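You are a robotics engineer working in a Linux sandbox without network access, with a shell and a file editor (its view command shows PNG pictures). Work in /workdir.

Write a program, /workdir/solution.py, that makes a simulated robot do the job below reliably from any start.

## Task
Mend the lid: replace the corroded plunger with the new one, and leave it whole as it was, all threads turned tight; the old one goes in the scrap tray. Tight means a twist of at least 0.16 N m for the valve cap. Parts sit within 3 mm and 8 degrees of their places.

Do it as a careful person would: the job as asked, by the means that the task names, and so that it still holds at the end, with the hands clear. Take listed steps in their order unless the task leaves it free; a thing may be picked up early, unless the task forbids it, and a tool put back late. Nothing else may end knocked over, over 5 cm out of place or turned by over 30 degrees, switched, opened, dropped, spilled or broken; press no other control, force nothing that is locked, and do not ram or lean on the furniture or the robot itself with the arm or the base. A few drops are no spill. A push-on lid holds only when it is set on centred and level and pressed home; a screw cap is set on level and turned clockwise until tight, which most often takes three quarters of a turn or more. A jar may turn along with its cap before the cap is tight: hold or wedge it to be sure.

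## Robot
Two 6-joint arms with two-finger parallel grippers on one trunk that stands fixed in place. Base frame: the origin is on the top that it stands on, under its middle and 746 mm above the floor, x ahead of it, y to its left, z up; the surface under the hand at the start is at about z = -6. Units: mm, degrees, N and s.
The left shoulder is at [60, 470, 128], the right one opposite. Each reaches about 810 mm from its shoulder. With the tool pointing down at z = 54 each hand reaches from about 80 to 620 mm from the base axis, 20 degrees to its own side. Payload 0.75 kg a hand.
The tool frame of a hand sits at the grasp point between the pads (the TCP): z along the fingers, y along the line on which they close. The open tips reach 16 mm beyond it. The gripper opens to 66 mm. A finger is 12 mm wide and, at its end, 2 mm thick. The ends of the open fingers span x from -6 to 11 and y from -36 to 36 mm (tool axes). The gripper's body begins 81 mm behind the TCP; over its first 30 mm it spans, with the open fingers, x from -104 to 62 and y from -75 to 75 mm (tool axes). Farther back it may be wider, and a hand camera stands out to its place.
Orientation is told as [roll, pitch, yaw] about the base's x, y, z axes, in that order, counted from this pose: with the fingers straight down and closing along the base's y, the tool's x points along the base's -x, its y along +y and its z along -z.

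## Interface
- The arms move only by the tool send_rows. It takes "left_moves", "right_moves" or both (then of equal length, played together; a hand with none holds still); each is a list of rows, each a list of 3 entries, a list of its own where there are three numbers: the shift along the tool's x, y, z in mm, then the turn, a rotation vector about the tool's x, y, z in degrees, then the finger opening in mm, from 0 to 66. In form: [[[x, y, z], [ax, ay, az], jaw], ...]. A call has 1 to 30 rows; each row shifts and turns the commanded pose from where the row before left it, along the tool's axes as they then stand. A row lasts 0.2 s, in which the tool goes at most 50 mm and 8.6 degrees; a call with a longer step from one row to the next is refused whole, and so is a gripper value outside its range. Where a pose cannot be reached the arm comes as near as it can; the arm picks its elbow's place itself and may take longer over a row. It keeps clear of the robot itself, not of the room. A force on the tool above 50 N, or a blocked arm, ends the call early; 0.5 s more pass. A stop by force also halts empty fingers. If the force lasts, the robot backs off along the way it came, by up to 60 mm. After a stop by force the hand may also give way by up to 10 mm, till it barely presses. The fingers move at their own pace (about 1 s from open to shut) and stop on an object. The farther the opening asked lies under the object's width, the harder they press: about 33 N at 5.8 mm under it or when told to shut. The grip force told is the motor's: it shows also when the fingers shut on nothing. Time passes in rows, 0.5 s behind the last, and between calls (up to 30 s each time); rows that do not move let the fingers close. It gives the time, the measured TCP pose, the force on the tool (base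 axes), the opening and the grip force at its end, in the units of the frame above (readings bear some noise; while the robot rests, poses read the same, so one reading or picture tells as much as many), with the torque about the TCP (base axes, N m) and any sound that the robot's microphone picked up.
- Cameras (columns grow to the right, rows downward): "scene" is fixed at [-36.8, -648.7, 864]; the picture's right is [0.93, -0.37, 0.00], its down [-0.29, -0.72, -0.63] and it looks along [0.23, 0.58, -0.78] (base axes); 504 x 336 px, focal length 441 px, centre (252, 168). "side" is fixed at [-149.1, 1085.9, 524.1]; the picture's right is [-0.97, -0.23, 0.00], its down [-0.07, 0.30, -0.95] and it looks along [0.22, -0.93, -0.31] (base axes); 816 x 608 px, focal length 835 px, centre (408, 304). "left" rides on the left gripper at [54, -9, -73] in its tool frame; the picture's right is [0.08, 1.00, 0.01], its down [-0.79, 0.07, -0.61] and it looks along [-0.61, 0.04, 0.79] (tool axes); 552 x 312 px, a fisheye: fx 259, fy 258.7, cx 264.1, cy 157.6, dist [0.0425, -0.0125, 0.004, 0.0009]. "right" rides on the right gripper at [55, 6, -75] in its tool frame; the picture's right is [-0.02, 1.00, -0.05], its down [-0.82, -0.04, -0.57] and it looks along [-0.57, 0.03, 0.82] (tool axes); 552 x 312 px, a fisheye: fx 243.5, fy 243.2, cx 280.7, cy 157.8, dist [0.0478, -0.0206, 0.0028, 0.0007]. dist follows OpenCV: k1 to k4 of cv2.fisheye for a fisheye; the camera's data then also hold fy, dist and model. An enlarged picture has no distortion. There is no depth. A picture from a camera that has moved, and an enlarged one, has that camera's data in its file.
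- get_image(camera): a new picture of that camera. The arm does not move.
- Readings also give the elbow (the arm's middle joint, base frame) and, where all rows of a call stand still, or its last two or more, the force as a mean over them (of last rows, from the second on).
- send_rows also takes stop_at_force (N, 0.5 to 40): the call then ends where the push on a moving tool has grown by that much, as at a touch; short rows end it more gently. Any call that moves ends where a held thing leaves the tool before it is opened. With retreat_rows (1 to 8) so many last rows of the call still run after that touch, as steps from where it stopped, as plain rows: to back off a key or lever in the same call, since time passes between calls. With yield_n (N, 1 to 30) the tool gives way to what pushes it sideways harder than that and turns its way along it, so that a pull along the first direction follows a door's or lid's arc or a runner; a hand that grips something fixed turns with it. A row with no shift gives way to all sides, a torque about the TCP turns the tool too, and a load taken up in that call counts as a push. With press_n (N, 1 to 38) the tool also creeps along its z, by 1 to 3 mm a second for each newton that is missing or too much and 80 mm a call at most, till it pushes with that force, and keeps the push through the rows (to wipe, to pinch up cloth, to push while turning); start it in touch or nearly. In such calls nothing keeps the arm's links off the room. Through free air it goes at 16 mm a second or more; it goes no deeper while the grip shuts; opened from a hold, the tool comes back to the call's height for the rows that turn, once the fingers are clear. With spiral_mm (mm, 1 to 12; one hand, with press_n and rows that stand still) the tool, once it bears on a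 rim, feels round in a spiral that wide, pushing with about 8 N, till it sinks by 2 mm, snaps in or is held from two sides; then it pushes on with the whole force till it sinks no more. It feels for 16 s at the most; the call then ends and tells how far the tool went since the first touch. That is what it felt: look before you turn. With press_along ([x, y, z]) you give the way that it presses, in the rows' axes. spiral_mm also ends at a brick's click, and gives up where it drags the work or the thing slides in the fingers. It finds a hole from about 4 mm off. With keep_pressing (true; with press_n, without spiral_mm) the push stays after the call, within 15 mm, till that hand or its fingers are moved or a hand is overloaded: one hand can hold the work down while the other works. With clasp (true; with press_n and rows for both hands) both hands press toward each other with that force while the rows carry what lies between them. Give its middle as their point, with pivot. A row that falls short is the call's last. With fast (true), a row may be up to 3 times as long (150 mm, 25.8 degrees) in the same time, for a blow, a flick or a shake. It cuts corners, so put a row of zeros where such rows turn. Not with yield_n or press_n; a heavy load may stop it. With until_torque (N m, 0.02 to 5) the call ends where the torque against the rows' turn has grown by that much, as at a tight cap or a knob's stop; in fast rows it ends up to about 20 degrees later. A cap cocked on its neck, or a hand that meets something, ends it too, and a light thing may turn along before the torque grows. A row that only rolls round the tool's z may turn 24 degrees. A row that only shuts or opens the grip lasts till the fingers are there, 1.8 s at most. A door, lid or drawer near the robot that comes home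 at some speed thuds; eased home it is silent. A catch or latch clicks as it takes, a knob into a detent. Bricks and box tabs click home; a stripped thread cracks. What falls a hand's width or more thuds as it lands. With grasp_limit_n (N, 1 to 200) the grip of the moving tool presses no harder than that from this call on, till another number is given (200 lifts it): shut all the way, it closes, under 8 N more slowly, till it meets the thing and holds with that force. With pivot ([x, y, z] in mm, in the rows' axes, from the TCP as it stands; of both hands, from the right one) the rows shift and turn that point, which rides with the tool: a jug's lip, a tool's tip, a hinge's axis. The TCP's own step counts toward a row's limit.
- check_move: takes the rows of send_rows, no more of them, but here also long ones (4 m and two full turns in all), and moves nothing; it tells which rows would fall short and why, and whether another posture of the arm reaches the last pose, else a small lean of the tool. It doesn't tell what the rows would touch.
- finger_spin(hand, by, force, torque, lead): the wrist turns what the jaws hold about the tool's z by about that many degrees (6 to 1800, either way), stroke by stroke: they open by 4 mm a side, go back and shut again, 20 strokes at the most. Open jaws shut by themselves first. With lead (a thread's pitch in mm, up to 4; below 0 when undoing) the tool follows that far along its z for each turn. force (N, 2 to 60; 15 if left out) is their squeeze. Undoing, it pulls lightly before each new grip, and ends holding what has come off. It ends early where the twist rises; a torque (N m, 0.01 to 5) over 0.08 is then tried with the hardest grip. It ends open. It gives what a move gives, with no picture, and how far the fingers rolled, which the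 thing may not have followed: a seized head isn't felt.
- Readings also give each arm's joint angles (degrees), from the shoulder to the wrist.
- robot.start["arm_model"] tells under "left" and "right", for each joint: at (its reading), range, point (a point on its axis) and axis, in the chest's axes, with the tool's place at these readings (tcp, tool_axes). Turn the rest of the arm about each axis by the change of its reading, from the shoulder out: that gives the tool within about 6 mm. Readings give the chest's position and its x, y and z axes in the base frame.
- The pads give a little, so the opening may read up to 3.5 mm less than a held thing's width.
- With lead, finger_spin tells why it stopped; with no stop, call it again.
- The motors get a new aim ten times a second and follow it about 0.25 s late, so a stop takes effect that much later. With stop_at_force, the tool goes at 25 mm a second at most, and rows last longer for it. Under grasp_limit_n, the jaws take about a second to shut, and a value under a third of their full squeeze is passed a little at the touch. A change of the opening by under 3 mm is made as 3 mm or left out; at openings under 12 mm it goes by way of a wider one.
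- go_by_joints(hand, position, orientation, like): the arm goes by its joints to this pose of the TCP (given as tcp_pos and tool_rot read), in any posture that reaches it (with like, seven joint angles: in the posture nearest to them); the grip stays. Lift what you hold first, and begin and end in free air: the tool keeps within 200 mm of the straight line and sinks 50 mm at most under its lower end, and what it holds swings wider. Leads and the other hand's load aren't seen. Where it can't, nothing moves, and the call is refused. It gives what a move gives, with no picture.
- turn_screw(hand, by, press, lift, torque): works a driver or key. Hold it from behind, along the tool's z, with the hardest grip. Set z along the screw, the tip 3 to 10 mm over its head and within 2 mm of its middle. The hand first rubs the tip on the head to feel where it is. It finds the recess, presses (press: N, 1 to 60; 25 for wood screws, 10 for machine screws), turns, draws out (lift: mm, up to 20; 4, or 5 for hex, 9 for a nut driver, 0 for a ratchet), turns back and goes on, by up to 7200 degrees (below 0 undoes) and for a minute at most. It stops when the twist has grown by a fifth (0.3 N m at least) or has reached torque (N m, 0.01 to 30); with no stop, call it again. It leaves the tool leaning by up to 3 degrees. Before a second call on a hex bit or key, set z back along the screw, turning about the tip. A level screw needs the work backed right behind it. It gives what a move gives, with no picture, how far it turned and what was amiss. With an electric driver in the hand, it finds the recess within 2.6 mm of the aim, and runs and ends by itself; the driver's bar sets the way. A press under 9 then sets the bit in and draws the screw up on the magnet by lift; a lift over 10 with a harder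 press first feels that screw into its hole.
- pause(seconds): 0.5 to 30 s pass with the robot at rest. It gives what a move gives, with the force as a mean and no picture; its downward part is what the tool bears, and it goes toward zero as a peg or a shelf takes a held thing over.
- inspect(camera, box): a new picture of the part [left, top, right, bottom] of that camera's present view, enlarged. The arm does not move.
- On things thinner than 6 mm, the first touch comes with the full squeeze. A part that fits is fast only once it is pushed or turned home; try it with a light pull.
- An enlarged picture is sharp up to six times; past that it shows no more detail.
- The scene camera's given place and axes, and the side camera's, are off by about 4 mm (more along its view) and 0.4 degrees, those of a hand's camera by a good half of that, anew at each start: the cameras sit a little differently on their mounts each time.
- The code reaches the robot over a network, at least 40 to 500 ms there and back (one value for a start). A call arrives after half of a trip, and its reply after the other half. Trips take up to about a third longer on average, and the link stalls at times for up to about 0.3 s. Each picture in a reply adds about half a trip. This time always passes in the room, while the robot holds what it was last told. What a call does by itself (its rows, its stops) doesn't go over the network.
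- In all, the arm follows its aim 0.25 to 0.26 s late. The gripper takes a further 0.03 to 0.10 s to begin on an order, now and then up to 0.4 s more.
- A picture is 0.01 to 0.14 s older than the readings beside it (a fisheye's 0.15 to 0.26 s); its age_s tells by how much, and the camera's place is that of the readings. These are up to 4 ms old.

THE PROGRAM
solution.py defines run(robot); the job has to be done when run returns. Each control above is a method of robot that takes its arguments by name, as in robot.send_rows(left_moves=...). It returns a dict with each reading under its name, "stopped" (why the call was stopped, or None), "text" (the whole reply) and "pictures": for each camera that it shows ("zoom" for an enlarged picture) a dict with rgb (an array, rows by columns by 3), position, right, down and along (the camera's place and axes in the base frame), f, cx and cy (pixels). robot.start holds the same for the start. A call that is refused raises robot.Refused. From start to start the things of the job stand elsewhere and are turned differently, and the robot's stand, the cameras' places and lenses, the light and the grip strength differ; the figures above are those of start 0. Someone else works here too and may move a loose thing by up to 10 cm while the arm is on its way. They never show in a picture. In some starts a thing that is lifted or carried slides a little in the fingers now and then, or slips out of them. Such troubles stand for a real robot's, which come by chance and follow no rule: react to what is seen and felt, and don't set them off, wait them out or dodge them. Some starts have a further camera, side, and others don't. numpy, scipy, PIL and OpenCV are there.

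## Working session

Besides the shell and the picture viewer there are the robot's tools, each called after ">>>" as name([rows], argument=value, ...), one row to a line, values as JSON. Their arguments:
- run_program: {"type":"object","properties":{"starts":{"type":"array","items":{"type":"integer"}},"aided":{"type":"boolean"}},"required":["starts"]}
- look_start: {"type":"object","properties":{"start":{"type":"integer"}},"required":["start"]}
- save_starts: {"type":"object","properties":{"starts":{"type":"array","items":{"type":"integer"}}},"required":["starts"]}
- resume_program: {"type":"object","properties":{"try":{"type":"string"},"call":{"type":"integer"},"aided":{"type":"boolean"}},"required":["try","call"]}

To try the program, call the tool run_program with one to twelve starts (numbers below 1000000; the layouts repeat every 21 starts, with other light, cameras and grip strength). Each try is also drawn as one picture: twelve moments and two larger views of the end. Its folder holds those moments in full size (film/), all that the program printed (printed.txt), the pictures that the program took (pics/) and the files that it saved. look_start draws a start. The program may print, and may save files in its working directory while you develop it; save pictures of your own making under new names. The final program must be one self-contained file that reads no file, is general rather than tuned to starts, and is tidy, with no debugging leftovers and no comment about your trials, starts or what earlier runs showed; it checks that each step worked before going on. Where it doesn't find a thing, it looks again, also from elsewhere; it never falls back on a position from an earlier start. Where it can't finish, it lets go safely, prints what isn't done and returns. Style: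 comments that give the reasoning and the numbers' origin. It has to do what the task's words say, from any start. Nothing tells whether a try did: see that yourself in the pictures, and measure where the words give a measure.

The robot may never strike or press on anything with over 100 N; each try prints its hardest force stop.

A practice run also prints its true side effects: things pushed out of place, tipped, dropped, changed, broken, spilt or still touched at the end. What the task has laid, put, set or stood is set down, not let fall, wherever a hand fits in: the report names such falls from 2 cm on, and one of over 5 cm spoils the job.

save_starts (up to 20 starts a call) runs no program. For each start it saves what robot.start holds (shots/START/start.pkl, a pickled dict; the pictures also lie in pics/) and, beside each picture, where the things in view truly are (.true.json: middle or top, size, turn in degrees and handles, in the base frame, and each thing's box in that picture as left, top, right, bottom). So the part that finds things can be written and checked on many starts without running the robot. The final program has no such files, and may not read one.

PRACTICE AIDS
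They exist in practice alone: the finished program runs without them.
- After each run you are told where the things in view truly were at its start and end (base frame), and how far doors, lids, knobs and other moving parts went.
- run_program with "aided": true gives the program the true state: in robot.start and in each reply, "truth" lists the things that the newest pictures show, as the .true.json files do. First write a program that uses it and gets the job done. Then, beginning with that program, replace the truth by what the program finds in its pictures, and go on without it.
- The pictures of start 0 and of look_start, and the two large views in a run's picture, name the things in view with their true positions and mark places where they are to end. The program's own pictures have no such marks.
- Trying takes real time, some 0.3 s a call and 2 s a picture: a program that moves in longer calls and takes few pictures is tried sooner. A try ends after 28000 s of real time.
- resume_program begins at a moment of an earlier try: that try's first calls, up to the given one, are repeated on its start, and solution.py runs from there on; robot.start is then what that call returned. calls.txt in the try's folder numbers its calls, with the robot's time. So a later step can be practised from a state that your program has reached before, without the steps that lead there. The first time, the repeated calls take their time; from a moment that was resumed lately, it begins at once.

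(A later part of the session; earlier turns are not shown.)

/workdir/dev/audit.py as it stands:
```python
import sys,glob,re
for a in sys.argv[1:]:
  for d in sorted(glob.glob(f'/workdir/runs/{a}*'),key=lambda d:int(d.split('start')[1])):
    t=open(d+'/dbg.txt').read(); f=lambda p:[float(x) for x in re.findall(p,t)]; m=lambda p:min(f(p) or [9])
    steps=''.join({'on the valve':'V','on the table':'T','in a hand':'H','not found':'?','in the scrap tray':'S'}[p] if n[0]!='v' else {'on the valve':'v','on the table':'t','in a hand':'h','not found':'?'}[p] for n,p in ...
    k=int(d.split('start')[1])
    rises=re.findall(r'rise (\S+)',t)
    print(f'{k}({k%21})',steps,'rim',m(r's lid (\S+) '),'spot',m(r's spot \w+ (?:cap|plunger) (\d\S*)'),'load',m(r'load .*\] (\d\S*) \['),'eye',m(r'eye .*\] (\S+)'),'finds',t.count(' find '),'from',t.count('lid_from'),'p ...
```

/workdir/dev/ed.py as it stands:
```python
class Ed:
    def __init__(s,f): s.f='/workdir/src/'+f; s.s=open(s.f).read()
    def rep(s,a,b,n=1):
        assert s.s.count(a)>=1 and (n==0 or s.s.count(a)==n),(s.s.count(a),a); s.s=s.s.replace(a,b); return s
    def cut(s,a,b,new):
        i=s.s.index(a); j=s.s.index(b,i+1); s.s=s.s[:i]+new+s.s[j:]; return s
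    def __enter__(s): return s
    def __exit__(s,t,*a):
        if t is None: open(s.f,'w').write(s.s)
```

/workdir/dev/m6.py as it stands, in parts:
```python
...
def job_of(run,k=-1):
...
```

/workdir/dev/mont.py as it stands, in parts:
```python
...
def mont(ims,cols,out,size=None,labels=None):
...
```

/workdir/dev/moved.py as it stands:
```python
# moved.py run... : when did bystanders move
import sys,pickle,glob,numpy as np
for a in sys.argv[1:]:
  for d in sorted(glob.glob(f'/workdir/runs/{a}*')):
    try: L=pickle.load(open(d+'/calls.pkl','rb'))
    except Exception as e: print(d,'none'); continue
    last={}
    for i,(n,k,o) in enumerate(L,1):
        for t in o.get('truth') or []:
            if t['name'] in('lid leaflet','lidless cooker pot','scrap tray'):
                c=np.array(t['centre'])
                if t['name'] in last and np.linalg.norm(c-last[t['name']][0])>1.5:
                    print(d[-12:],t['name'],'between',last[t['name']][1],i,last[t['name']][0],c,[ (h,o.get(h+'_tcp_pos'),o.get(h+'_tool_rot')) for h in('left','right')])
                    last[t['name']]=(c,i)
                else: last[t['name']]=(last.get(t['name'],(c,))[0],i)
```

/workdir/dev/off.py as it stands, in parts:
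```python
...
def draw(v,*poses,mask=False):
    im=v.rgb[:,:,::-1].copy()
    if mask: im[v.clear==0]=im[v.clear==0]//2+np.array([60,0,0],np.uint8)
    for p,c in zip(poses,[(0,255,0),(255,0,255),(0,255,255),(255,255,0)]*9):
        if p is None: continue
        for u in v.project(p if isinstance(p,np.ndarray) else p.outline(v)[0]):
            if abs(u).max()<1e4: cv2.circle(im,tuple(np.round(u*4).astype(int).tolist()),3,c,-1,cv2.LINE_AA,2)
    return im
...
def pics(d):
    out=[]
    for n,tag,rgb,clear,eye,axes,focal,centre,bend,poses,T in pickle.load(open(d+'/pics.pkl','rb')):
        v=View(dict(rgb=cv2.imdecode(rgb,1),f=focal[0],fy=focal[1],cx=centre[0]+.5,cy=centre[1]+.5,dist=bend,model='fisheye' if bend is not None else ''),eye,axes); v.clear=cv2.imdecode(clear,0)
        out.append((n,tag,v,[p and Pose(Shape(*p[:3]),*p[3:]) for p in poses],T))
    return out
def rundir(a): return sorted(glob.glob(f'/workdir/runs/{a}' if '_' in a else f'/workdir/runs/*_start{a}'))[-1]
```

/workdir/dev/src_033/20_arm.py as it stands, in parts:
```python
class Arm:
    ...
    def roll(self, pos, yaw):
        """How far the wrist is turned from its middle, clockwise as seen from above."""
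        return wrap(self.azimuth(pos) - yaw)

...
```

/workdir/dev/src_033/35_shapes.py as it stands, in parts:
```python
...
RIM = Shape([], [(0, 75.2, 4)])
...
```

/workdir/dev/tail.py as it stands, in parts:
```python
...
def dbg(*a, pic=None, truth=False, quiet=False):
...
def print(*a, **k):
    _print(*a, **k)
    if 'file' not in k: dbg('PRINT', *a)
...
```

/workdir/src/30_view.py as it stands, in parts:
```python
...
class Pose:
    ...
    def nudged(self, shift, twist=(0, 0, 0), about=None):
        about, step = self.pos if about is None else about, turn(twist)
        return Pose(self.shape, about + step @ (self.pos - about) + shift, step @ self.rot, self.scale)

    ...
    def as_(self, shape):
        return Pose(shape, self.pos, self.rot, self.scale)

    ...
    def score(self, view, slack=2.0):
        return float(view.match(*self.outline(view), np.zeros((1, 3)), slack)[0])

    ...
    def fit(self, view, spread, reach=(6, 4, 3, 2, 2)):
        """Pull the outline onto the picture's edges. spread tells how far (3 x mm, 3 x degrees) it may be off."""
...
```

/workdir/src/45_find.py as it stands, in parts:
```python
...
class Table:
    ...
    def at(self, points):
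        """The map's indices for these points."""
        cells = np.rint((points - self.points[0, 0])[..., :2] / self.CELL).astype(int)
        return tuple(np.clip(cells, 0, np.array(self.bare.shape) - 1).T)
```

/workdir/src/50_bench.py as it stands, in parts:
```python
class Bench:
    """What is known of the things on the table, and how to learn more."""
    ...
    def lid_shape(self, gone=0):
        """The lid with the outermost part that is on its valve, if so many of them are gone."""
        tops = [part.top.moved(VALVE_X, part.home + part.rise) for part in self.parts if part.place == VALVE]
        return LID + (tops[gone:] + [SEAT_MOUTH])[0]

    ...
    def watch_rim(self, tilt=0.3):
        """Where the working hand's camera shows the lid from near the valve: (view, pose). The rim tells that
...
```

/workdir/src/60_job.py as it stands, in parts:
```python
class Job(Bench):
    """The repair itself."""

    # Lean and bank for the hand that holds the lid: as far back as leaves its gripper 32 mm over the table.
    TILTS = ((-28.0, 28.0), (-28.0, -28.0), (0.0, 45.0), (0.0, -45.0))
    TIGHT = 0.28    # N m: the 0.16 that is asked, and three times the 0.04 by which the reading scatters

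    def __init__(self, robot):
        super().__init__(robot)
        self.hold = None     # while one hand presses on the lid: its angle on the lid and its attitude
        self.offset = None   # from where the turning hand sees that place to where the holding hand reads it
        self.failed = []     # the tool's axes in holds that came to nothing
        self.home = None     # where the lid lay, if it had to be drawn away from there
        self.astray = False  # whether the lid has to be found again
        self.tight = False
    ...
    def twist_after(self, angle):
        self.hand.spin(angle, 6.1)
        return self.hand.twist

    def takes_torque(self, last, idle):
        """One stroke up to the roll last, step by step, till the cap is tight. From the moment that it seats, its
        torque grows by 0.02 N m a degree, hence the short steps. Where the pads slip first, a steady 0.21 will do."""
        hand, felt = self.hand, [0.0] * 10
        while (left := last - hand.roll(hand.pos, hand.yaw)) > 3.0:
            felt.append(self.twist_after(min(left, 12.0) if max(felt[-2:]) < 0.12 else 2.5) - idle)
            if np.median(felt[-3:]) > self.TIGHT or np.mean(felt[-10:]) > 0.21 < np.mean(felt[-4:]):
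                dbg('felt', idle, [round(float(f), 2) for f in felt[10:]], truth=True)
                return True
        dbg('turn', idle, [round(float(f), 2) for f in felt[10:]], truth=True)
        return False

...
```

```bash
cd /workdir && cat > dev/n8.py <<'EOF'
__name__='x'
exec(open('/workdir/dev/m6.py').read())
I=[]
for run,ns in (('034_start72',[126]),('033_start72',[174,161])):
    j,T=job_of(run); A=pics(rundir(run))
    for i,(n,t,v,P,T) in enumerate(A):
        if t!='rim' or n not in ns: continue
        ref=P[0]; j.hand.look=lambda *a:v; j.hand.level=ref.pos[2]+2
        j.lid=ref.nudged([4,-5,0],[0,0,4]); r=j.watch_rim(2.)[1]; print(ref.at([36,0,40]),r.at([36,0,40]),r.score(v),r.shape is RIM,ref.as_(j.lid_shape()).score(v),ref.as_(j.lid_shape()).fit(v,[3,3,3,2,2,5]).score(v))
        v.rgb=np.clip(v.rgb*2.,0,255).astype(np.uint8); I.append(draw(v,r,ref,mask=True))
mont(I,3,'dev/a.png',size=(530,530))
EOF
python dev/n8.py
```

```text
[101.48  93.77  34.36] [110.88  96.81  33.38] 0.4587676352642952 False 0.34388956892381023 0.48281697873716
[101.44  92.69  34.64] [102.17  93.19  34.51] 0.5964992311265733 True 0.3697126168178847 0.48642315673828124
[92.58 91.16 21.81] [111.22  96.23  34.68] 0.45568398479775435 False 0.14404813484226106 0.16168291933901674
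```

View /workdir/dev/a.png

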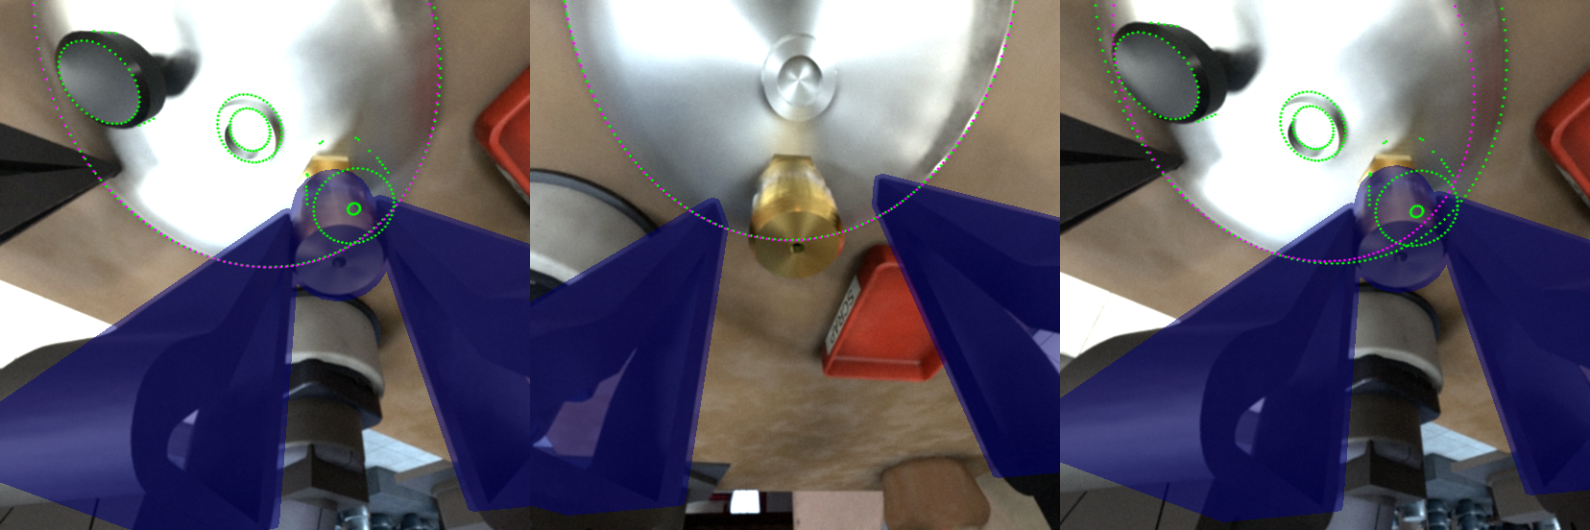

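>>> run_program(starts=[56,57,58,59,60,63,64,65,66,67,68,70], aided=true)

```text
start 56: the program ran to its end; ended at 836 s after 532 calls; force stops 0; side effects: none; picture: runs/035_start56/film.png
truly, at the start (base frame, mm): aluminium cooker lid middle [164.0, 88.0, 16.0], turned -169.0 degrees; vent weight middle [202.0, 95.0, 33.0], turned -169.0 degrees; new plunger middle [86.0, 285.0, 9.0], turned -4.0 degrees; valve cap middle [126.0, 81.0, 40.0], turned -79.0 degrees; scrap top [131.0, -157.0, -1.0], turned -108.0 degrees; lidless cooker pot middle [474.0, -339.0, 75.0], turned -99.0 degrees
truly, at the end (base frame, mm): aluminium cooker lid middle [164.0, 75.0, 16.0], turned -167.0 degrees; vent weight middle [201.0, 83.0, 33.0], turned -167.0 degrees; new plunger middle [125.0, 66.0, 37.0], turned 5.0 degrees; valve cap middle [126.0, 66.0, 40.0], turned 19.0 degrees; corroded plunger middle [147.0, -149.0, 13.0], turned -170.0 degrees; scrap top [131.0, -157.0, -1.0], turned -108.0 degrees; lidless cooker pot middle [474.0, -339.0, 75.0], turned -99.0 degrees; scrap tray middle [131.0, -157.0, 6.0], turned -108.0 degrees; lid leaflet middle [436.0, 54.0, 135.0], turned -93.0 degrees
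Done: the new plunger is in, the valve cap is tight, and the corroded plunger is in the scrap tray.

start 57: the program ran to its end; ended at 854 s after 555 calls; force stops 0; side effects: none; picture: runs/035_start57/film.png
truly, at the start (base frame, mm): aluminium cooker lid middle [214.0, -45.0, 18.0], turned -93.0 degrees; vent weight middle [216.0, -6.0, 34.0], turned -93.0 degrees; new plunger middle [101.0, 172.0, 11.0], turned -45.0 degrees; valve cap middle [212.0, -83.0, 42.0], turned 104.0 degrees; scrap top [106.0, -254.0, 0.0], turned -90.0 degrees; lid leaflet middle [418.0, -84.0, 122.0], turned -105.0 degrees; lidless cooker pot middle [395.0, -526.0, 75.0], turned -59.0 degrees; scrap tray middle [106.0, -254.0, 7.0], turned -90.0 degrees
truly, at the end (base frame, mm): aluminium cooker lid middle [211.0, -41.0, 18.0], turned -91.0 degrees; vent weight middle [212.0, -4.0, 34.0], turned -91.0 degrees; new plunger middle [211.0, -79.0, 38.0], turned 97.0 degrees; valve cap middle [210.0, -79.0, 41.0], turned 96.0 degrees; corroded plunger middle [108.0, -250.0, 14.0], turned -94.0 degrees; scrap top [106.0, -254.0, 0.0], turned -90.0 degrees; lidless cooker pot middle [395.0, -526.0, 75.0], turned -59.0 degrees; scrap tray middle [106.0, -254.0, 7.0], turned -90.0 degrees; lid leaflet middle [418.0, -84.0, 122.0], turned -105.0 degrees
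Done: the new plunger is in, the valve cap is tight, and the corroded plunger is in the scrap tray.

start 58: the program ran to its end; ended at 1024 s after 752 calls; force stops 0; side effects: none; picture: runs/035_start58/film.png
truly, at the start (base frame, mm): aluminium cooker lid middle [199.0, 105.0, 13.0], turned -121.0 degrees; vent weight middle [218.0, 136.0, 29.0], turned -121.0 degrees; new plunger middle [266.0, 307.0, 7.0], turned -99.0 degrees; valve cap middle [180.0, 73.0, 37.0], turned -127.0 degrees; scrap top [67.0, -126.0, -4.0], turned -102.0 degrees; lid leaflet middle [433.0, 138.0, 126.0], turned -100.0 degrees; scrap tray middle [67.0, -126.0, 3.0], turned -102.0 degrees; lidless cooker pot middle [349.0, -325.0, 66.0], turned -62.0 degrees
truly, at the end (base frame, mm): aluminium cooker lid middle [204.0, 80.0, 13.0], turned -122.0 degrees; vent weight middle [224.0, 111.0, 29.0], turned -121.0 degrees; new plunger middle [185.0, 48.0, 33.0], turned -113.0 degrees; valve cap middle [185.0, 48.0, 36.0], turned 179.0 degrees; corroded plunger middle [70.0, -117.0, 10.0], turned -120.0 degrees; scrap top [67.0, -124.0, -4.0], turned -102.0 degrees; lidless cooker pot middle [349.0, -325.0, 66.0], turned -62.0 degrees; lid leaflet middle [433.0, 138.0, 126.0], turned -100.0 degrees; scrap tray middle [67.0, -124.0, 3.0], turned -102.0 degrees
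Done: the new plunger is in, the valve cap is tight, and the corroded plunger is in the scrap tray.

start 59: the program ran to its end; ended at 941 s after 666 calls; force stops 0; side effects: none; picture: runs/035_start59/film.png
truly, at the start (base frame, mm): aluminium cooker lid middle [209.0, 17.0, 10.0], turned -38.0 degrees; vent weight middle [181.0, 38.0, 25.0], turned -38.0 degrees; new plunger middle [30.0, 105.0, 4.0], turned -35.0 degrees; valve cap middle [236.0, -5.0, 31.0], turned -38.0 degrees; corroded plunger middle [236.0, -5.0, 29.0], turned -38.0 degrees; scrap top [169.0, -190.0, -5.0], turned -73.0 degrees; lid leaflet middle [435.0, 173.0, 124.0], turned -74.0 degrees; lidless cooker pot middle [525.0, -375.0, 73.0], turned -1.0 degrees; scrap tray middle [169.0, -190.0, 3.0], turned -73.0 degrees
truly, at the end (base frame, mm): aluminium cooker lid middle [210.0, 0.0, 10.0], turned -37.0 degrees; vent weight middle [182.0, 21.0, 25.0], turned -37.0 degrees; new plunger middle [238.0, -21.0, 29.0], turned -9.0 degrees; valve cap middle [238.0, -21.0, 31.0], turned 173.0 degrees; corroded plunger middle [179.0, -189.0, 8.0], turned -35.0 degrees; scrap top [169.0, -190.0, -5.0], turned -73.0 degrees; lidless cooker pot middle [525.0, -375.0, 73.0], turned -1.0 degrees; scrap tray middle [169.0, -190.0, 3.0], turned -73.0 degrees; lid leaflet middle [435.0, 173.0, 124.0], turned -74.0 degrees
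Done: the new plunger is in, the valve cap is tight, and the corroded plunger is in the scrap tray.

start 60: the program ran to its end; ended at 845 s after 654 calls; force stops 0; side effects: none; picture: runs/035_start60/film.png
truly, at the start (base frame, mm): aluminium cooker lid middle [145.0, 98.0, 12.0], turned -104.0 degrees; vent weight middle [153.0, 132.0, 27.0], turned -104.0 degrees; new plunger middle [18.0, 136.0, 5.0], turned 161.0 degrees; valve cap middle [136.0, 65.0, 33.0], turned 27.0 degrees; corroded plunger middle [136.0, 65.0, 31.0], turned -104.0 degrees; scrap top [91.0, -180.0, -4.0], turned -94.0 degrees; lid leaflet middle [366.0, 78.0, 121.0], turned -94.0 degrees; scrap tray middle [91.0, -180.0, 3.0], turned -94.0 degrees; lidless cooker pot middle [427.0, -386.0, 73.0], turned -106.0 degrees
truly, at the end (base frame, mm): aluminium cooker lid middle [144.0, 73.0, 12.0], turned -115.0 degrees; vent weight middle [159.0, 104.0, 27.0], turned -115.0 degrees; new plunger middle [130.0, 41.0, 31.0], turned -135.0 degrees; valve cap middle [130.0, 41.0, 33.0], turned 117.0 degrees; corroded plunger middle [92.0, -187.0, 9.0], turned -98.0 degrees; scrap top [91.0, -180.0, -4.0], turned -94.0 degrees; lidless cooker pot middle [427.0, -386.0, 73.0], turned -106.0 degrees; scrap tray middle [91.0, -180.0, 3.0], turned -94.0 degrees; lid leaflet middle [366.0, 78.0, 121.0], turned -94.0 degrees
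Done: the new plunger is in, the valve cap is tight, and the corroded plunger is in the scrap tray.

start 63: the program ran to its end; ended at 952 s after 668 calls; force stops 0; side effects: none; picture: runs/035_start63/film.png
truly, at the start (base frame, mm): aluminium cooker lid middle [164.0, -56.0, 12.0], turned -86.0 degrees; vent weight middle [162.0, -23.0, 27.0], turned -86.0 degrees; new plunger middle [41.0, 125.0, 6.0], turned -52.0 degrees; valve cap middle [167.0, -90.0, 33.0], turned -86.0 degrees; scrap top [50.0, -191.0, -2.0], turned -105.0 degrees; lid leaflet middle [440.0, 33.0, 118.0], turned -95.0 degrees; lidless cooker pot middle [359.0, -479.0, 77.0], turned -134.0 degrees; scrap tray middle [50.0, -191.0, 5.0], turned -105.0 degrees
truly, at the end (base frame, mm): aluminium cooker lid middle [159.0, -56.0, 12.0], turned -85.0 degrees; vent weight middle [156.0, -22.0, 27.0], turned -85.0 degrees; new plunger middle [162.0, -89.0, 31.0], turned 11.0 degrees; valve cap middle [162.0, -90.0, 33.0], turned 154.0 degrees; corroded plunger middle [54.0, -190.0, 10.0], turned -84.0 degrees; scrap top [50.0, -191.0, -2.0], turned -105.0 degrees; lidless cooker pot middle [359.0, -479.0, 77.0], turned -134.0 degrees; scrap tray middle [50.0, -191.0, 5.0], turned -105.0 degrees
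Trying again: the new plunger is not where it was
Done: the new plunger is in, the valve cap is tight, and the corroded plunger is in the scrap tray.

start 64: the program ran to its end; ended at 1001 s after 679 calls; force stops 0; side effects: none; picture: runs/035_start64/film.png
truly, at the start (base frame, mm): aluminium cooker lid middle [200.0, 57.0, 10.0], turned -121.0 degrees; vent weight middle [217.0, 86.0, 24.0], turned -121.0 degrees; new plunger middle [126.0, -93.0, 4.0], turned -31.0 degrees; valve cap middle [182.0, 28.0, 30.0], turned -121.0 degrees; scrap top [58.0, -186.0, -5.0], turned -109.0 degrees; lid leaflet middle [415.0, 24.0, 129.0], turned -99.0 degrees; lidless cooker pot middle [346.0, -471.0, 71.0], turned -99.0 degrees; scrap tray middle [58.0, -186.0, 3.0], turned -109.0 degrees
truly, at the end (base frame, mm): aluminium cooker lid middle [198.0, 56.0, 10.0], turned -126.0 degrees; vent weight middle [218.0, 84.0, 24.0], turned -126.0 degrees; new plunger middle [178.0, 29.0, 28.0], turned -40.0 degrees; valve cap middle [178.0, 29.0, 30.0], turned -6.0 degrees; corroded plunger middle [64.0, -181.0, 8.0], turned -120.0 degrees; scrap top [58.0, -186.0, -5.0], turned -109.0 degrees; lidless cooker pot middle [346.0, -471.0, 71.0], turned -99.0 degrees; scrap tray middle [58.0, -186.0, 3.0], turned -109.0 degrees
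Done: the new plunger is in, the valve cap is tight, and the corroded plunger is in the scrap tray.

start 65: the program ran to its end; ended at 882 s after 567 calls; force stops 0; side effects: none; picture: runs/035_start65/film.png
truly, at the start (base frame, mm): aluminium cooker lid middle [190.0, 63.0, 14.0], turned -97.0 degrees; vent weight middle [195.0, 99.0, 30.0], turned -97.0 degrees; new plunger middle [223.0, 215.0, 7.0], turned -101.0 degrees; valve cap middle [186.0, 26.0, 37.0], turned 116.0 degrees; scrap top [67.0, -163.0, -3.0], turned -103.0 degrees; lid leaflet middle [438.0, 39.0, 135.0], turned -110.0 degrees; scrap tray middle [67.0, -163.0, 4.0], turned -103.0 degrees; lidless cooker pot middle [376.0, -412.0, 77.0], turned -80.0 degrees
truly, at the end (base frame, mm): aluminium cooker lid middle [200.0, 41.0, 14.0], turned -99.0 degrees; vent weight middle [205.0, 77.0, 30.0], turned -99.0 degrees; new plunger middle [195.0, 5.0, 34.0], turned -26.0 degrees; valve cap middle [194.0, 4.0, 36.0], turned -115.0 degrees; corroded plunger middle [74.0, -153.0, 11.0], turned -91.0 degrees; scrap top [67.0, -163.0, -3.0], turned -103.0 degrees; lidless cooker pot middle [376.0, -412.0, 77.0], turned -80.0 degrees; scrap tray middle [67.0, -163.0, 4.0], turned -103.0 degrees
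Done: the new plunger is in, the valve cap is tight, and the corroded plunger is in the scrap tray.

start 66: the program ran to its end; ended at 893 s after 723 calls; force stops 0; side effects: none; picture: runs/035_start66/film.png
truly, at the start (base frame, mm): aluminium cooker lid middle [145.0, -26.0, 12.0], turned -73.0 degrees; vent weight middle [135.0, 6.0, 26.0], turned -73.0 degrees; new plunger middle [91.0, 174.0, 6.0], turned -53.0 degrees; valve cap middle [155.0, -58.0, 32.0], turned -73.0 degrees; scrap top [167.0, -206.0, -2.0], turned -85.0 degrees; lid leaflet middle [426.0, 29.0, 129.0], turned -76.0 degrees; scrap tray middle [167.0, -206.0, 5.0], turned -85.0 degrees; lidless cooker pot middle [475.0, -449.0, 75.0], turned -24.0 degrees
truly, at the end (base frame, mm): aluminium cooker lid middle [141.0, -41.0, 12.0], turned -76.0 degrees; vent weight middle [132.0, -9.0, 26.0], turned -76.0 degrees; new plunger middle [149.0, -73.0, 30.0], turned -22.0 degrees; valve cap middle [149.0, -73.0, 32.0], turned 6.0 degrees; corroded plunger middle [172.0, -201.0, 10.0], turned -71.0 degrees; scrap top [167.0, -206.0, -2.0], turned -85.0 degrees; lidless cooker pot middle [475.0, -449.0, 75.0], turned -24.0 degrees; scrap tray middle [167.0, -206.0, 5.0], turned -85.0 degrees
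Done: the new plunger is in, the valve cap is tight, and the corroded plunger is in the scrap tray.

start 67: the program ran to its end; ended at 1334 s after 1039 calls; force stops 0; side effects: none; picture: runs/035_start67/film.png
truly, at the start (base frame, mm): aluminium cooker lid middle [165.0, -47.0, 16.0], turned -127.0 degrees; vent weight middle [186.0, -20.0, 31.0], turned -127.0 degrees; new plunger middle [145.0, 274.0, 10.0], turned 168.0 degrees; valve cap middle [144.0, -75.0, 37.0], turned -65.0 degrees; scrap top [97.0, -249.0, 1.0], turned -96.0 degrees; lid leaflet middle [440.0, -63.0, 124.0], turned -108.0 degrees; lidless cooker pot middle [405.0, -527.0, 73.0], turned -74.0 degrees; scrap tray middle [97.0, -249.0, 8.0], turned -96.0 degrees
truly, at the end (base frame, mm): aluminium cooker lid middle [165.0, -46.0, 16.0], turned -129.0 degrees; vent weight middle [186.0, -20.0, 31.0], turned -129.0 degrees; new plunger middle [143.0, -73.0, 35.0], turned 158.0 degrees; valve cap middle [143.0, -73.0, 37.0], turned 161.0 degrees; corroded plunger middle [99.0, -246.0, 14.0], turned -122.0 degrees; scrap top [97.0, -249.0, 1.0], turned -96.0 degrees; lidless cooker pot middle [405.0, -527.0, 73.0], turned -74.0 degrees; scrap tray middle [97.0, -249.0, 8.0], turned -96.0 degrees; lid leaflet middle [440.0, -63.0, 124.0], turned -108.0 degrees
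Trying again: stopped in row 3 (right hand): the held thing left the tool; the commanded pose is now the measured one
Trying again: stopped in row 1 (left hand): the held thing left the tool; the commanded pose is now the measured one
Done: the new plunger is in, the valve cap is tight, and the corroded plunger is in the scrap tray.

start 68: the program ran to its end; ended at 824 s after 603 calls; force stops 0; side effects: none; picture: runs/035_start68/film.png
truly, at the start (base frame, mm): aluminium cooker lid middle [185.0, -20.0, 20.0], turned -52.0 degrees; vent weight middle [162.0, 11.0, 37.0], turned -52.0 degrees; new plunger middle [37.0, 203.0, 13.0], turned 3.0 degrees; valve cap middle [209.0, -51.0, 45.0], turned -123.0 degrees; scrap top [137.0, -199.0, 3.0], turned -92.0 degrees; lid leaflet middle [447.0, -33.0, 126.0], turned -100.0 degrees; scrap tray middle [137.0, -199.0, 10.0], turned -92.0 degrees; lidless cooker pot middle [454.0, -377.0, 72.0], turned -69.0 degrees
truly, at the end (base frame, mm): aluminium cooker lid middle [185.0, -25.0, 20.0], turned -52.0 degrees; vent weight middle [161.0, 5.0, 37.0], turned -52.0 degrees; new plunger middle [210.0, -56.0, 41.0], turned -64.0 degrees; valve cap middle [209.0, -56.0, 43.0], turned 33.0 degrees; corroded plunger middle [148.0, -209.0, 17.0], turned -52.0 degrees; scrap top [137.0, -199.0, 3.0], turned -92.0 degrees; lidless cooker pot middle [454.0, -377.0, 72.0], turned -69.0 degrees; scrap tray middle [137.0, -199.0, 10.0], turned -92.0 degrees
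Done: the new plunger is in, the valve cap is tight, and the corroded plunger is in the scrap tray.

start 70: the program ran to its end; ended at 773 s after 585 calls; force stops 0; side effects: none; picture: runs/035_start70/film.png
truly, at the start (base frame, mm): aluminium cooker lid middle [164.0, 31.0, 21.0], turned -114.0 degrees; vent weight middle [179.0, 65.0, 37.0], turned -114.0 degrees; new plunger middle [228.0, 222.0, 14.0], turned -162.0 degrees; valve cap middle [148.0, -4.0, 44.0], turned -114.0 degrees; scrap top [205.0, -185.0, 4.0], turned -83.0 degrees; lid leaflet middle [416.0, 195.0, 132.0], turned -74.0 degrees; scrap tray middle [205.0, -185.0, 10.0], turned -83.0 degrees; lidless cooker pot middle [475.0, -374.0, 74.0], turned -51.0 degrees
truly, at the end (base frame, mm): aluminium cooker lid middle [160.0, 17.0, 21.0], turned -120.0 degrees; vent weight middle [179.0, 50.0, 37.0], turned -120.0 degrees; new plunger middle [142.0, -15.0, 41.0], turned 99.0 degrees; valve cap middle [141.0, -16.0, 44.0], turned 26.0 degrees; corroded plunger middle [210.0, -178.0, 18.0], turned -113.0 degrees; scrap top [205.0, -185.0, 4.0], turned -83.0 degrees; lidless cooker pot middle [475.0, -374.0, 74.0], turned -51.0 degrees; scrap tray middle [205.0, -185.0, 10.0], turned -83.0 degrees; lid leaflet middle [416.0, 195.0, 132.0], turned -74.0 degrees
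Done: the new plunger is in, the valve cap is tight, and the corroded plunger is in the scrap tray.
```

```bash
cd /workdir; python dev/audit.py 035; python dev/moved.py 035 | cut -c1-150
```

```text
56(14) vhtVHSTHVthvvv rim 0.71 spot 0.59 load 0.82 eye 0.82 finds 1 from 5 plan 4.8 down [-0.2, 4.0] end rise ['0.0']  
57(15) vhtVHSTHTHVthvvv rim 0.7 spot 0.8 load 0.77 eye 0.9 finds 1 from 5 plan 21.5 down [-0.2, 3.9] end rise ['2.1']  
58(16) vhtVHSTHTHTHVthvvv rim 0.7 spot 0.4 load 0.72 eye 0.92 finds 1 from 5 plan 14.4 down [-0.8, 5.2] end rise ['0.7']  
59(17) vhtVHSTHVthvvv rim 0.7 spot 0.79 load 0.75 eye 0.76 finds 4 from 5 plan 5.8 down [3.2, 4.4] end rise ['0.0']  
60(18) vhtVHSTHVthvvv rim 0.75 spot 0.59 load 0.77 eye 0.91 finds 1 from 5 plan 3.7 down [-0.5, 5.0] end rise ['2.8']  
63(0) vhtVHSTHT?THTHVthvvv rim 0.79 spot 0.0 load 0.52 eye 0.91 finds 2 from 7 plan 70.4 down [0.5, 3.4] end rise ['0.7']  
64(1) vhtVHSTHVthththvvv rim 0.71 spot 0.44 load 0.26 eye 0.89 finds 1 from 5 plan 20.2 down [-0.1, 3.3] end rise ['0.0']  
65(2) vhtVHSTHVthvvv rim 0.77 spot 0.81 load 0.79 eye 0.9 finds 1 from 5 plan 4.4 down [-0.7, 5.0] end rise ['0.7']  
66(3) vhtVHSTHVthvvv rim 0.7 spot 0.84 load 0.83 eye 0.95 finds 1 from 5 plan 4.5 down [-0.1, 3.2] end rise ['0.7']  
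67(4) vhtVHSTHTHTHVth?ththth?ththvvv rim 0.79 spot 0.29 load 0.3 eye 0.86 finds 8 from 5 plan 44.2 down [-0.3, 4.6] end rise ['0.7']  !!!!!!
68(5) vhtVHSTHVthvvv rim 0.69 spot 0.74 load 0.63 eye 0.91 finds 1 from 5 plan 4.7 down [-0.6, 4.9] end rise ['1.4']  
70(7) vhtVHSTHVthvvv rim 0.63 spot 0.64 load 0.74 eye 0.91 finds 1 from 5 plan 7.7 down [-0.6, 4.9] end rise ['1.4']  
/035_start58 scrap tray between 211 212 [  67. -126.    3.] [  67. -124.    3.] [('left', [239.9, 418.8, 246.5], [-4.5, 2.3, -1.7]), ('right', [68.1, 
```

```bash
cd /workdir && awk '/== new plunger on the valve/{p=1} p' runs/035_start67/dbg.txt | sed -n '1,/== valve cap on the valve/p' | grep -v " plan \| settle \| fine " | sed 's/\[0\.[0-9] .*\] *$//' | cut -c1-170 | head -80
```

```text
451 604s == new plunger on the valve 
451 604s == valve cap on the table 
455 609s spot valve cap 0.95 [  65.9 -138.8   13.9] [-0. -0.  1.] level -1.7 
458 611s spot valve cap 0.92 [  65.8 -138.7   13.8] [-0. -0.  1.] level -1.7 
465 619s grip 25.8 26.21 [ 1.8 -0.7 29.7] [-0.  0. -1.] 
467 621s load [ 1.8 -0.  29.7] -> [ 2.3  0.  30. ] [-0. -0.] 0.94 
467 621s == valve cap in a hand 
468 623s !! stopped in row 3 (right hand): the held thing left the tool; the commanded pose is now the measured one 
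468 623s PRINT Trying again: stopped in row 3 (right hand): the held thing left the tool; the commanded pose is now the measured one 
470 626s == valve cap not found 
473 628s lid 0.9 0.76 valve [140.5 -72.7  36.1] yaw -128.2 rise 0.0   T: C[32,-117,10] y49 t88
473 628s lid 0.9 0.46 valve [140.5 -72.7  36.1] yaw -128.2 rise 7.7 
486 635s find valve cap 0.34 [195.5 193.2   7.2] [0.18, 0.18] 
487 635s find valve cap 0.33 [195.4 193.2   7.1] [0.18, 0.18, 0.16, 0.12] 
488 635s find valve cap 0.33 [195.3 193.1   7.1] [0.18, 0.18, 0.16, 0.12, 0.19, 0.12] 
509 649s find valve cap 0.4 [  40.3 -137.8    7.2] [0.38, 0.26] 
510 649s find valve cap 0.39 [  39.1 -137.6    7.2] [0.38, 0.26, 0.33, 0.31] 
511 649s find valve cap 0.38 [  39.  -137.8    7.2] [0.38, 0.26, 0.33, 0.31, 0.42, 0.42] 
511 649s == valve cap on the table 
518 667s spot valve cap 0.78 [  30.2 -115.2   10.7] [-0.8  0.6  0. ] level -1.7 
521 669s spot valve cap 0.72 [  30.6 -115.3   10.6] [-0.8  0.6  0. ] level -1.7 
536 686s grip 24.5 26.14 [-23.7   2.    2.7] [ 1. -0. -0.] 
538 687s load [-23.7   0.    2.7] -> [-23.5   1.    3. ] [57.3 -0. ] 0.6 
538 687s == valve cap in a hand 
538 687s spot for valve cap 3.15 (array([152.8,  79.8,  14. ]), 171.19592924296558) 1.13 
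545 701s load [-23.5   1.    3. ] -> [-23.5   0.9   3. ] [57.3 -0. ] 0.64 
559 716s touch [-0.1 -0.  -0.3]   T: C[146,79,11] y-96 t90
563 721s spot valve cap 0.51 [145.   80.2  11. ] [ 1.  -0.1  0. ] level -1.7   T: C[146,79,10] y-103 t88
563 721s == valve cap on the table 
569 736s spot valve cap 0.45 [137.2  66.2  11.4] [-1.   0.2 -0. ] level -2.3 
574 745s spot valve cap 0.49 [138.3  64.5  11.3] [-1.   0.2 -0. ] level -2.3 
577 748s spot valve cap 0.47 [138.2  62.8  10.8] [ 1.  -0.2  0. ] level -2.3 
591 763s grip 25.6 31.42 [-21.4   2.8   2.5] [ 1.  -0.2 -0. ] 
593 765s load [-21.8   0.    2.5] -> [-23.5   1.5   4. ] [56.8 -0.1] 0.32 
593 765s == valve cap in a hand 
593 765s spot for valve cap 3.15 (array([150. ,  86.5,  11.8]), -137.67362252171225) 7.31 
598 773s load [-23.5   1.5   4. ] -> [-23.4   1.5   4. ] [56.8 -0.2] 0.3 
609 784s touch [-0.4  0.1  2.6]   T: C[151,92,12] y-23 t95
613 789s spot valve cap 0.64 [145.5  80.1  10.6] [0.7 0.8 0. ] level -2.3   T: C[151,92,10] y-45 t88
613 789s == valve cap on the table 
615 791s spot valve cap 0.48 [145.9  78.   10.9] [0.7 0.7 0. ] level -2.3 
621 799s spot valve cap 0.29 [142.5  88.3   2. ] [-0.5 -0.8 -0. ] level -2.3 
623 802s spot valve cap 0.55 [142.5  94.1   1.4] [0.7 0.7 0. ] level -2.3 
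636 817s grip 25.8 26.16 [-12.1   1.9  22.5] [ 0.6  0.  -0.8] 
638 819s load [-12.1  -0.   22.5] -> [-12.6   0.2  23.1] [35.3 -0.1] 0.92 
638 819s == valve cap in a hand 
638 819s spot for valve cap 3.58 (array([88.6, 62.2, 23.6]), 33.518025609244205) -37.99 
639 820s !! heard: thud 
640 822s !! stopped in row 1 (left hand): the held thing left the tool; the commanded pose is now the measured one 
640 822s PRINT Trying again: stopped in row 1 (left hand): the held thing left the tool; the commanded pose is now the measured one 
642 826s == valve cap not found 
645 834s lid 0.9 0.73 valve [132.3 -87.9  37.2] yaw -129.2 rise 0.0   T: C[220,147,10] y-15 t88
645 834s lid 0.9 0.41 valve [132.4 -88.1  37.2] yaw -129.0 rise 4.9 
651 842s find valve cap 0.62 [224.6 163.4   7.2] [0.5, 0.0] 
651 842s == valve cap on the table 
654 848s spot valve cap 0.65 [184.6 182.5  10.3] [-1.   0.2  0. ] level -2.3 
659 855s spot valve cap 0.31 [177.2 182.7  10.4] [ 1.  -0.2  0. ] level -2.3 
664 862s spot valve cap 0.51 [215.9 134.7  10.6] [ 0.5  0.9 -0. ] level -2.3 
670 875s spot valve cap 0.38 [216.1 127.9  10.5] [-0.5 -0.9  0. ] level -2.3 
672 878s spot valve cap 0.35 [212.8 138.9   4.1] [-0.2 -1.   0. ] level -2.3 
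687 896s grip 27.2 31.39 [-11.5  -7.1  21.6] [ 0.6  0.2 -0.8] 
689 898s load [-11.8  -0.   22. ] -> [-5.5  0.7 17. ] [30.   0.3] 0.51 
689 898s == valve cap in a hand 
689 898s spot for valve cap 3.07 (array([129.3,  59.9,  15.1]), 9.037933598847786) -31.54 
695 910s load [-5.5  0.7 17. ] -> [-9.4  2.2 24.3] [30.4  0.4] 0.93 
721 936s touch [ 0.9 -2.7 -8. ]   T: C[134,61,14] y0 t6
725 941s spot valve cap 0.98 [129.2  54.    6.5] [-0.  0.  1.] level -2.3   T: C[135,61,13] y-3 t0
725 941s == valve cap on the table 
733 957s spot valve cap 0.82 [133.6  62.1  14.3] [-0. -0.  1.] level -1.7 
736 959s spot valve cap 0.87 [134.   62.4  14.3] [-0. -0.  1.] level -1.7 
751 975s grip 25.3 26.18 [ 1.9 -0.1 28.4] [-0.  0. -1.] 
753 977s load [ 1.9 -0.  28.4] -> [ 2.1  0.  28.9] [-0.7  0.1] 0.99 
753 977s == valve cap in a hand 
757 981s lid 0.89 0.87 valve [140.4 -72.4  35.9] yaw -128.4 rise 0.0   T: C[133,-89,88] y-25 t1
759 984s lid 0.88 0.86 valve [140.5 -72.6  36.1] yaw -128.1 rise 0.0   T: C[142,-75,77] y-25 t0
760 984s load [ 2.1  0.  28.9] -> [ 2.   0.  29.3] [-0.8  0.1] 0.9 
769 993s aligned [0.1 0.4 0.8]   T: C[142,-73,69] y-25 t1
787 1011s down [0.1 2.  4.6]   T: L[164,-45,16] y-130 t0 C[142,-71,42] y-24 t0 N[143,-71,35] y157 t0
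791 1016s lid 0.91 0.44 valve [141.3 -70.2  36.2] yaw -128.9 rise 0.0 
791 1016s lid 0.91 0.82 valve [141.  -70.2  35.9] yaw -129.3 rise 5.6 
```

```bash
cd /workdir && cat > /tmp/p5.py <<'EOF'
exec(open('/workdir/dev/ed.py').read())
with Ed('60_job.py') as e:
    e.cut("    def takes_torque(","                dbg('felt'",'''    def takes_torque(self, last, idle):
        """One stroke up to the roll last, step by step, till the cap is tight. From the moment that it seats, its
        torque grows by 0.02 to 0.04 N m a degree, hence the short steps. The more readings agree, the less they
        have to exceed the torque that is asked: with a weak grip the pads slip not far above it."""
        hand, felt = self.hand, [0.0] * 10
        while (left := last - hand.roll(hand.pos, hand.yaw)) > 3.0:
            felt.append(self.twist_after(min(left, 12.0) if max(felt[-2:]) < 0.12 else 2.5) - idle)
            over = (np.array(felt) - self.TIGHT) / self.SCATTER
            if over[-1] > 7.0 or np.median(over[-3:]) > 3.0 or min(over[-10:].mean(), over[-4:].mean()) > 1.25:
''')
    e.rep("    TIGHT = 0.28    # N m: the 0.16 that is asked, and three times the 0.04 by which the reading scatters\n",
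          "    TIGHT, SCATTER = 0.16, 0.04   # N m: the torque that is asked, and by how much its reading scatters\n")
EOF
python /tmp/p5.py; cat > dev/noside.py <<'EOF'

_bi = Bench.__init__
def _b2(self, robot):
    _bi(self, robot); self.cameras = self.cameras[:1]
Bench.__init__ = _b2
EOF
dev/build.sh dev/noside.py
```

```text
1774 solution.py
```

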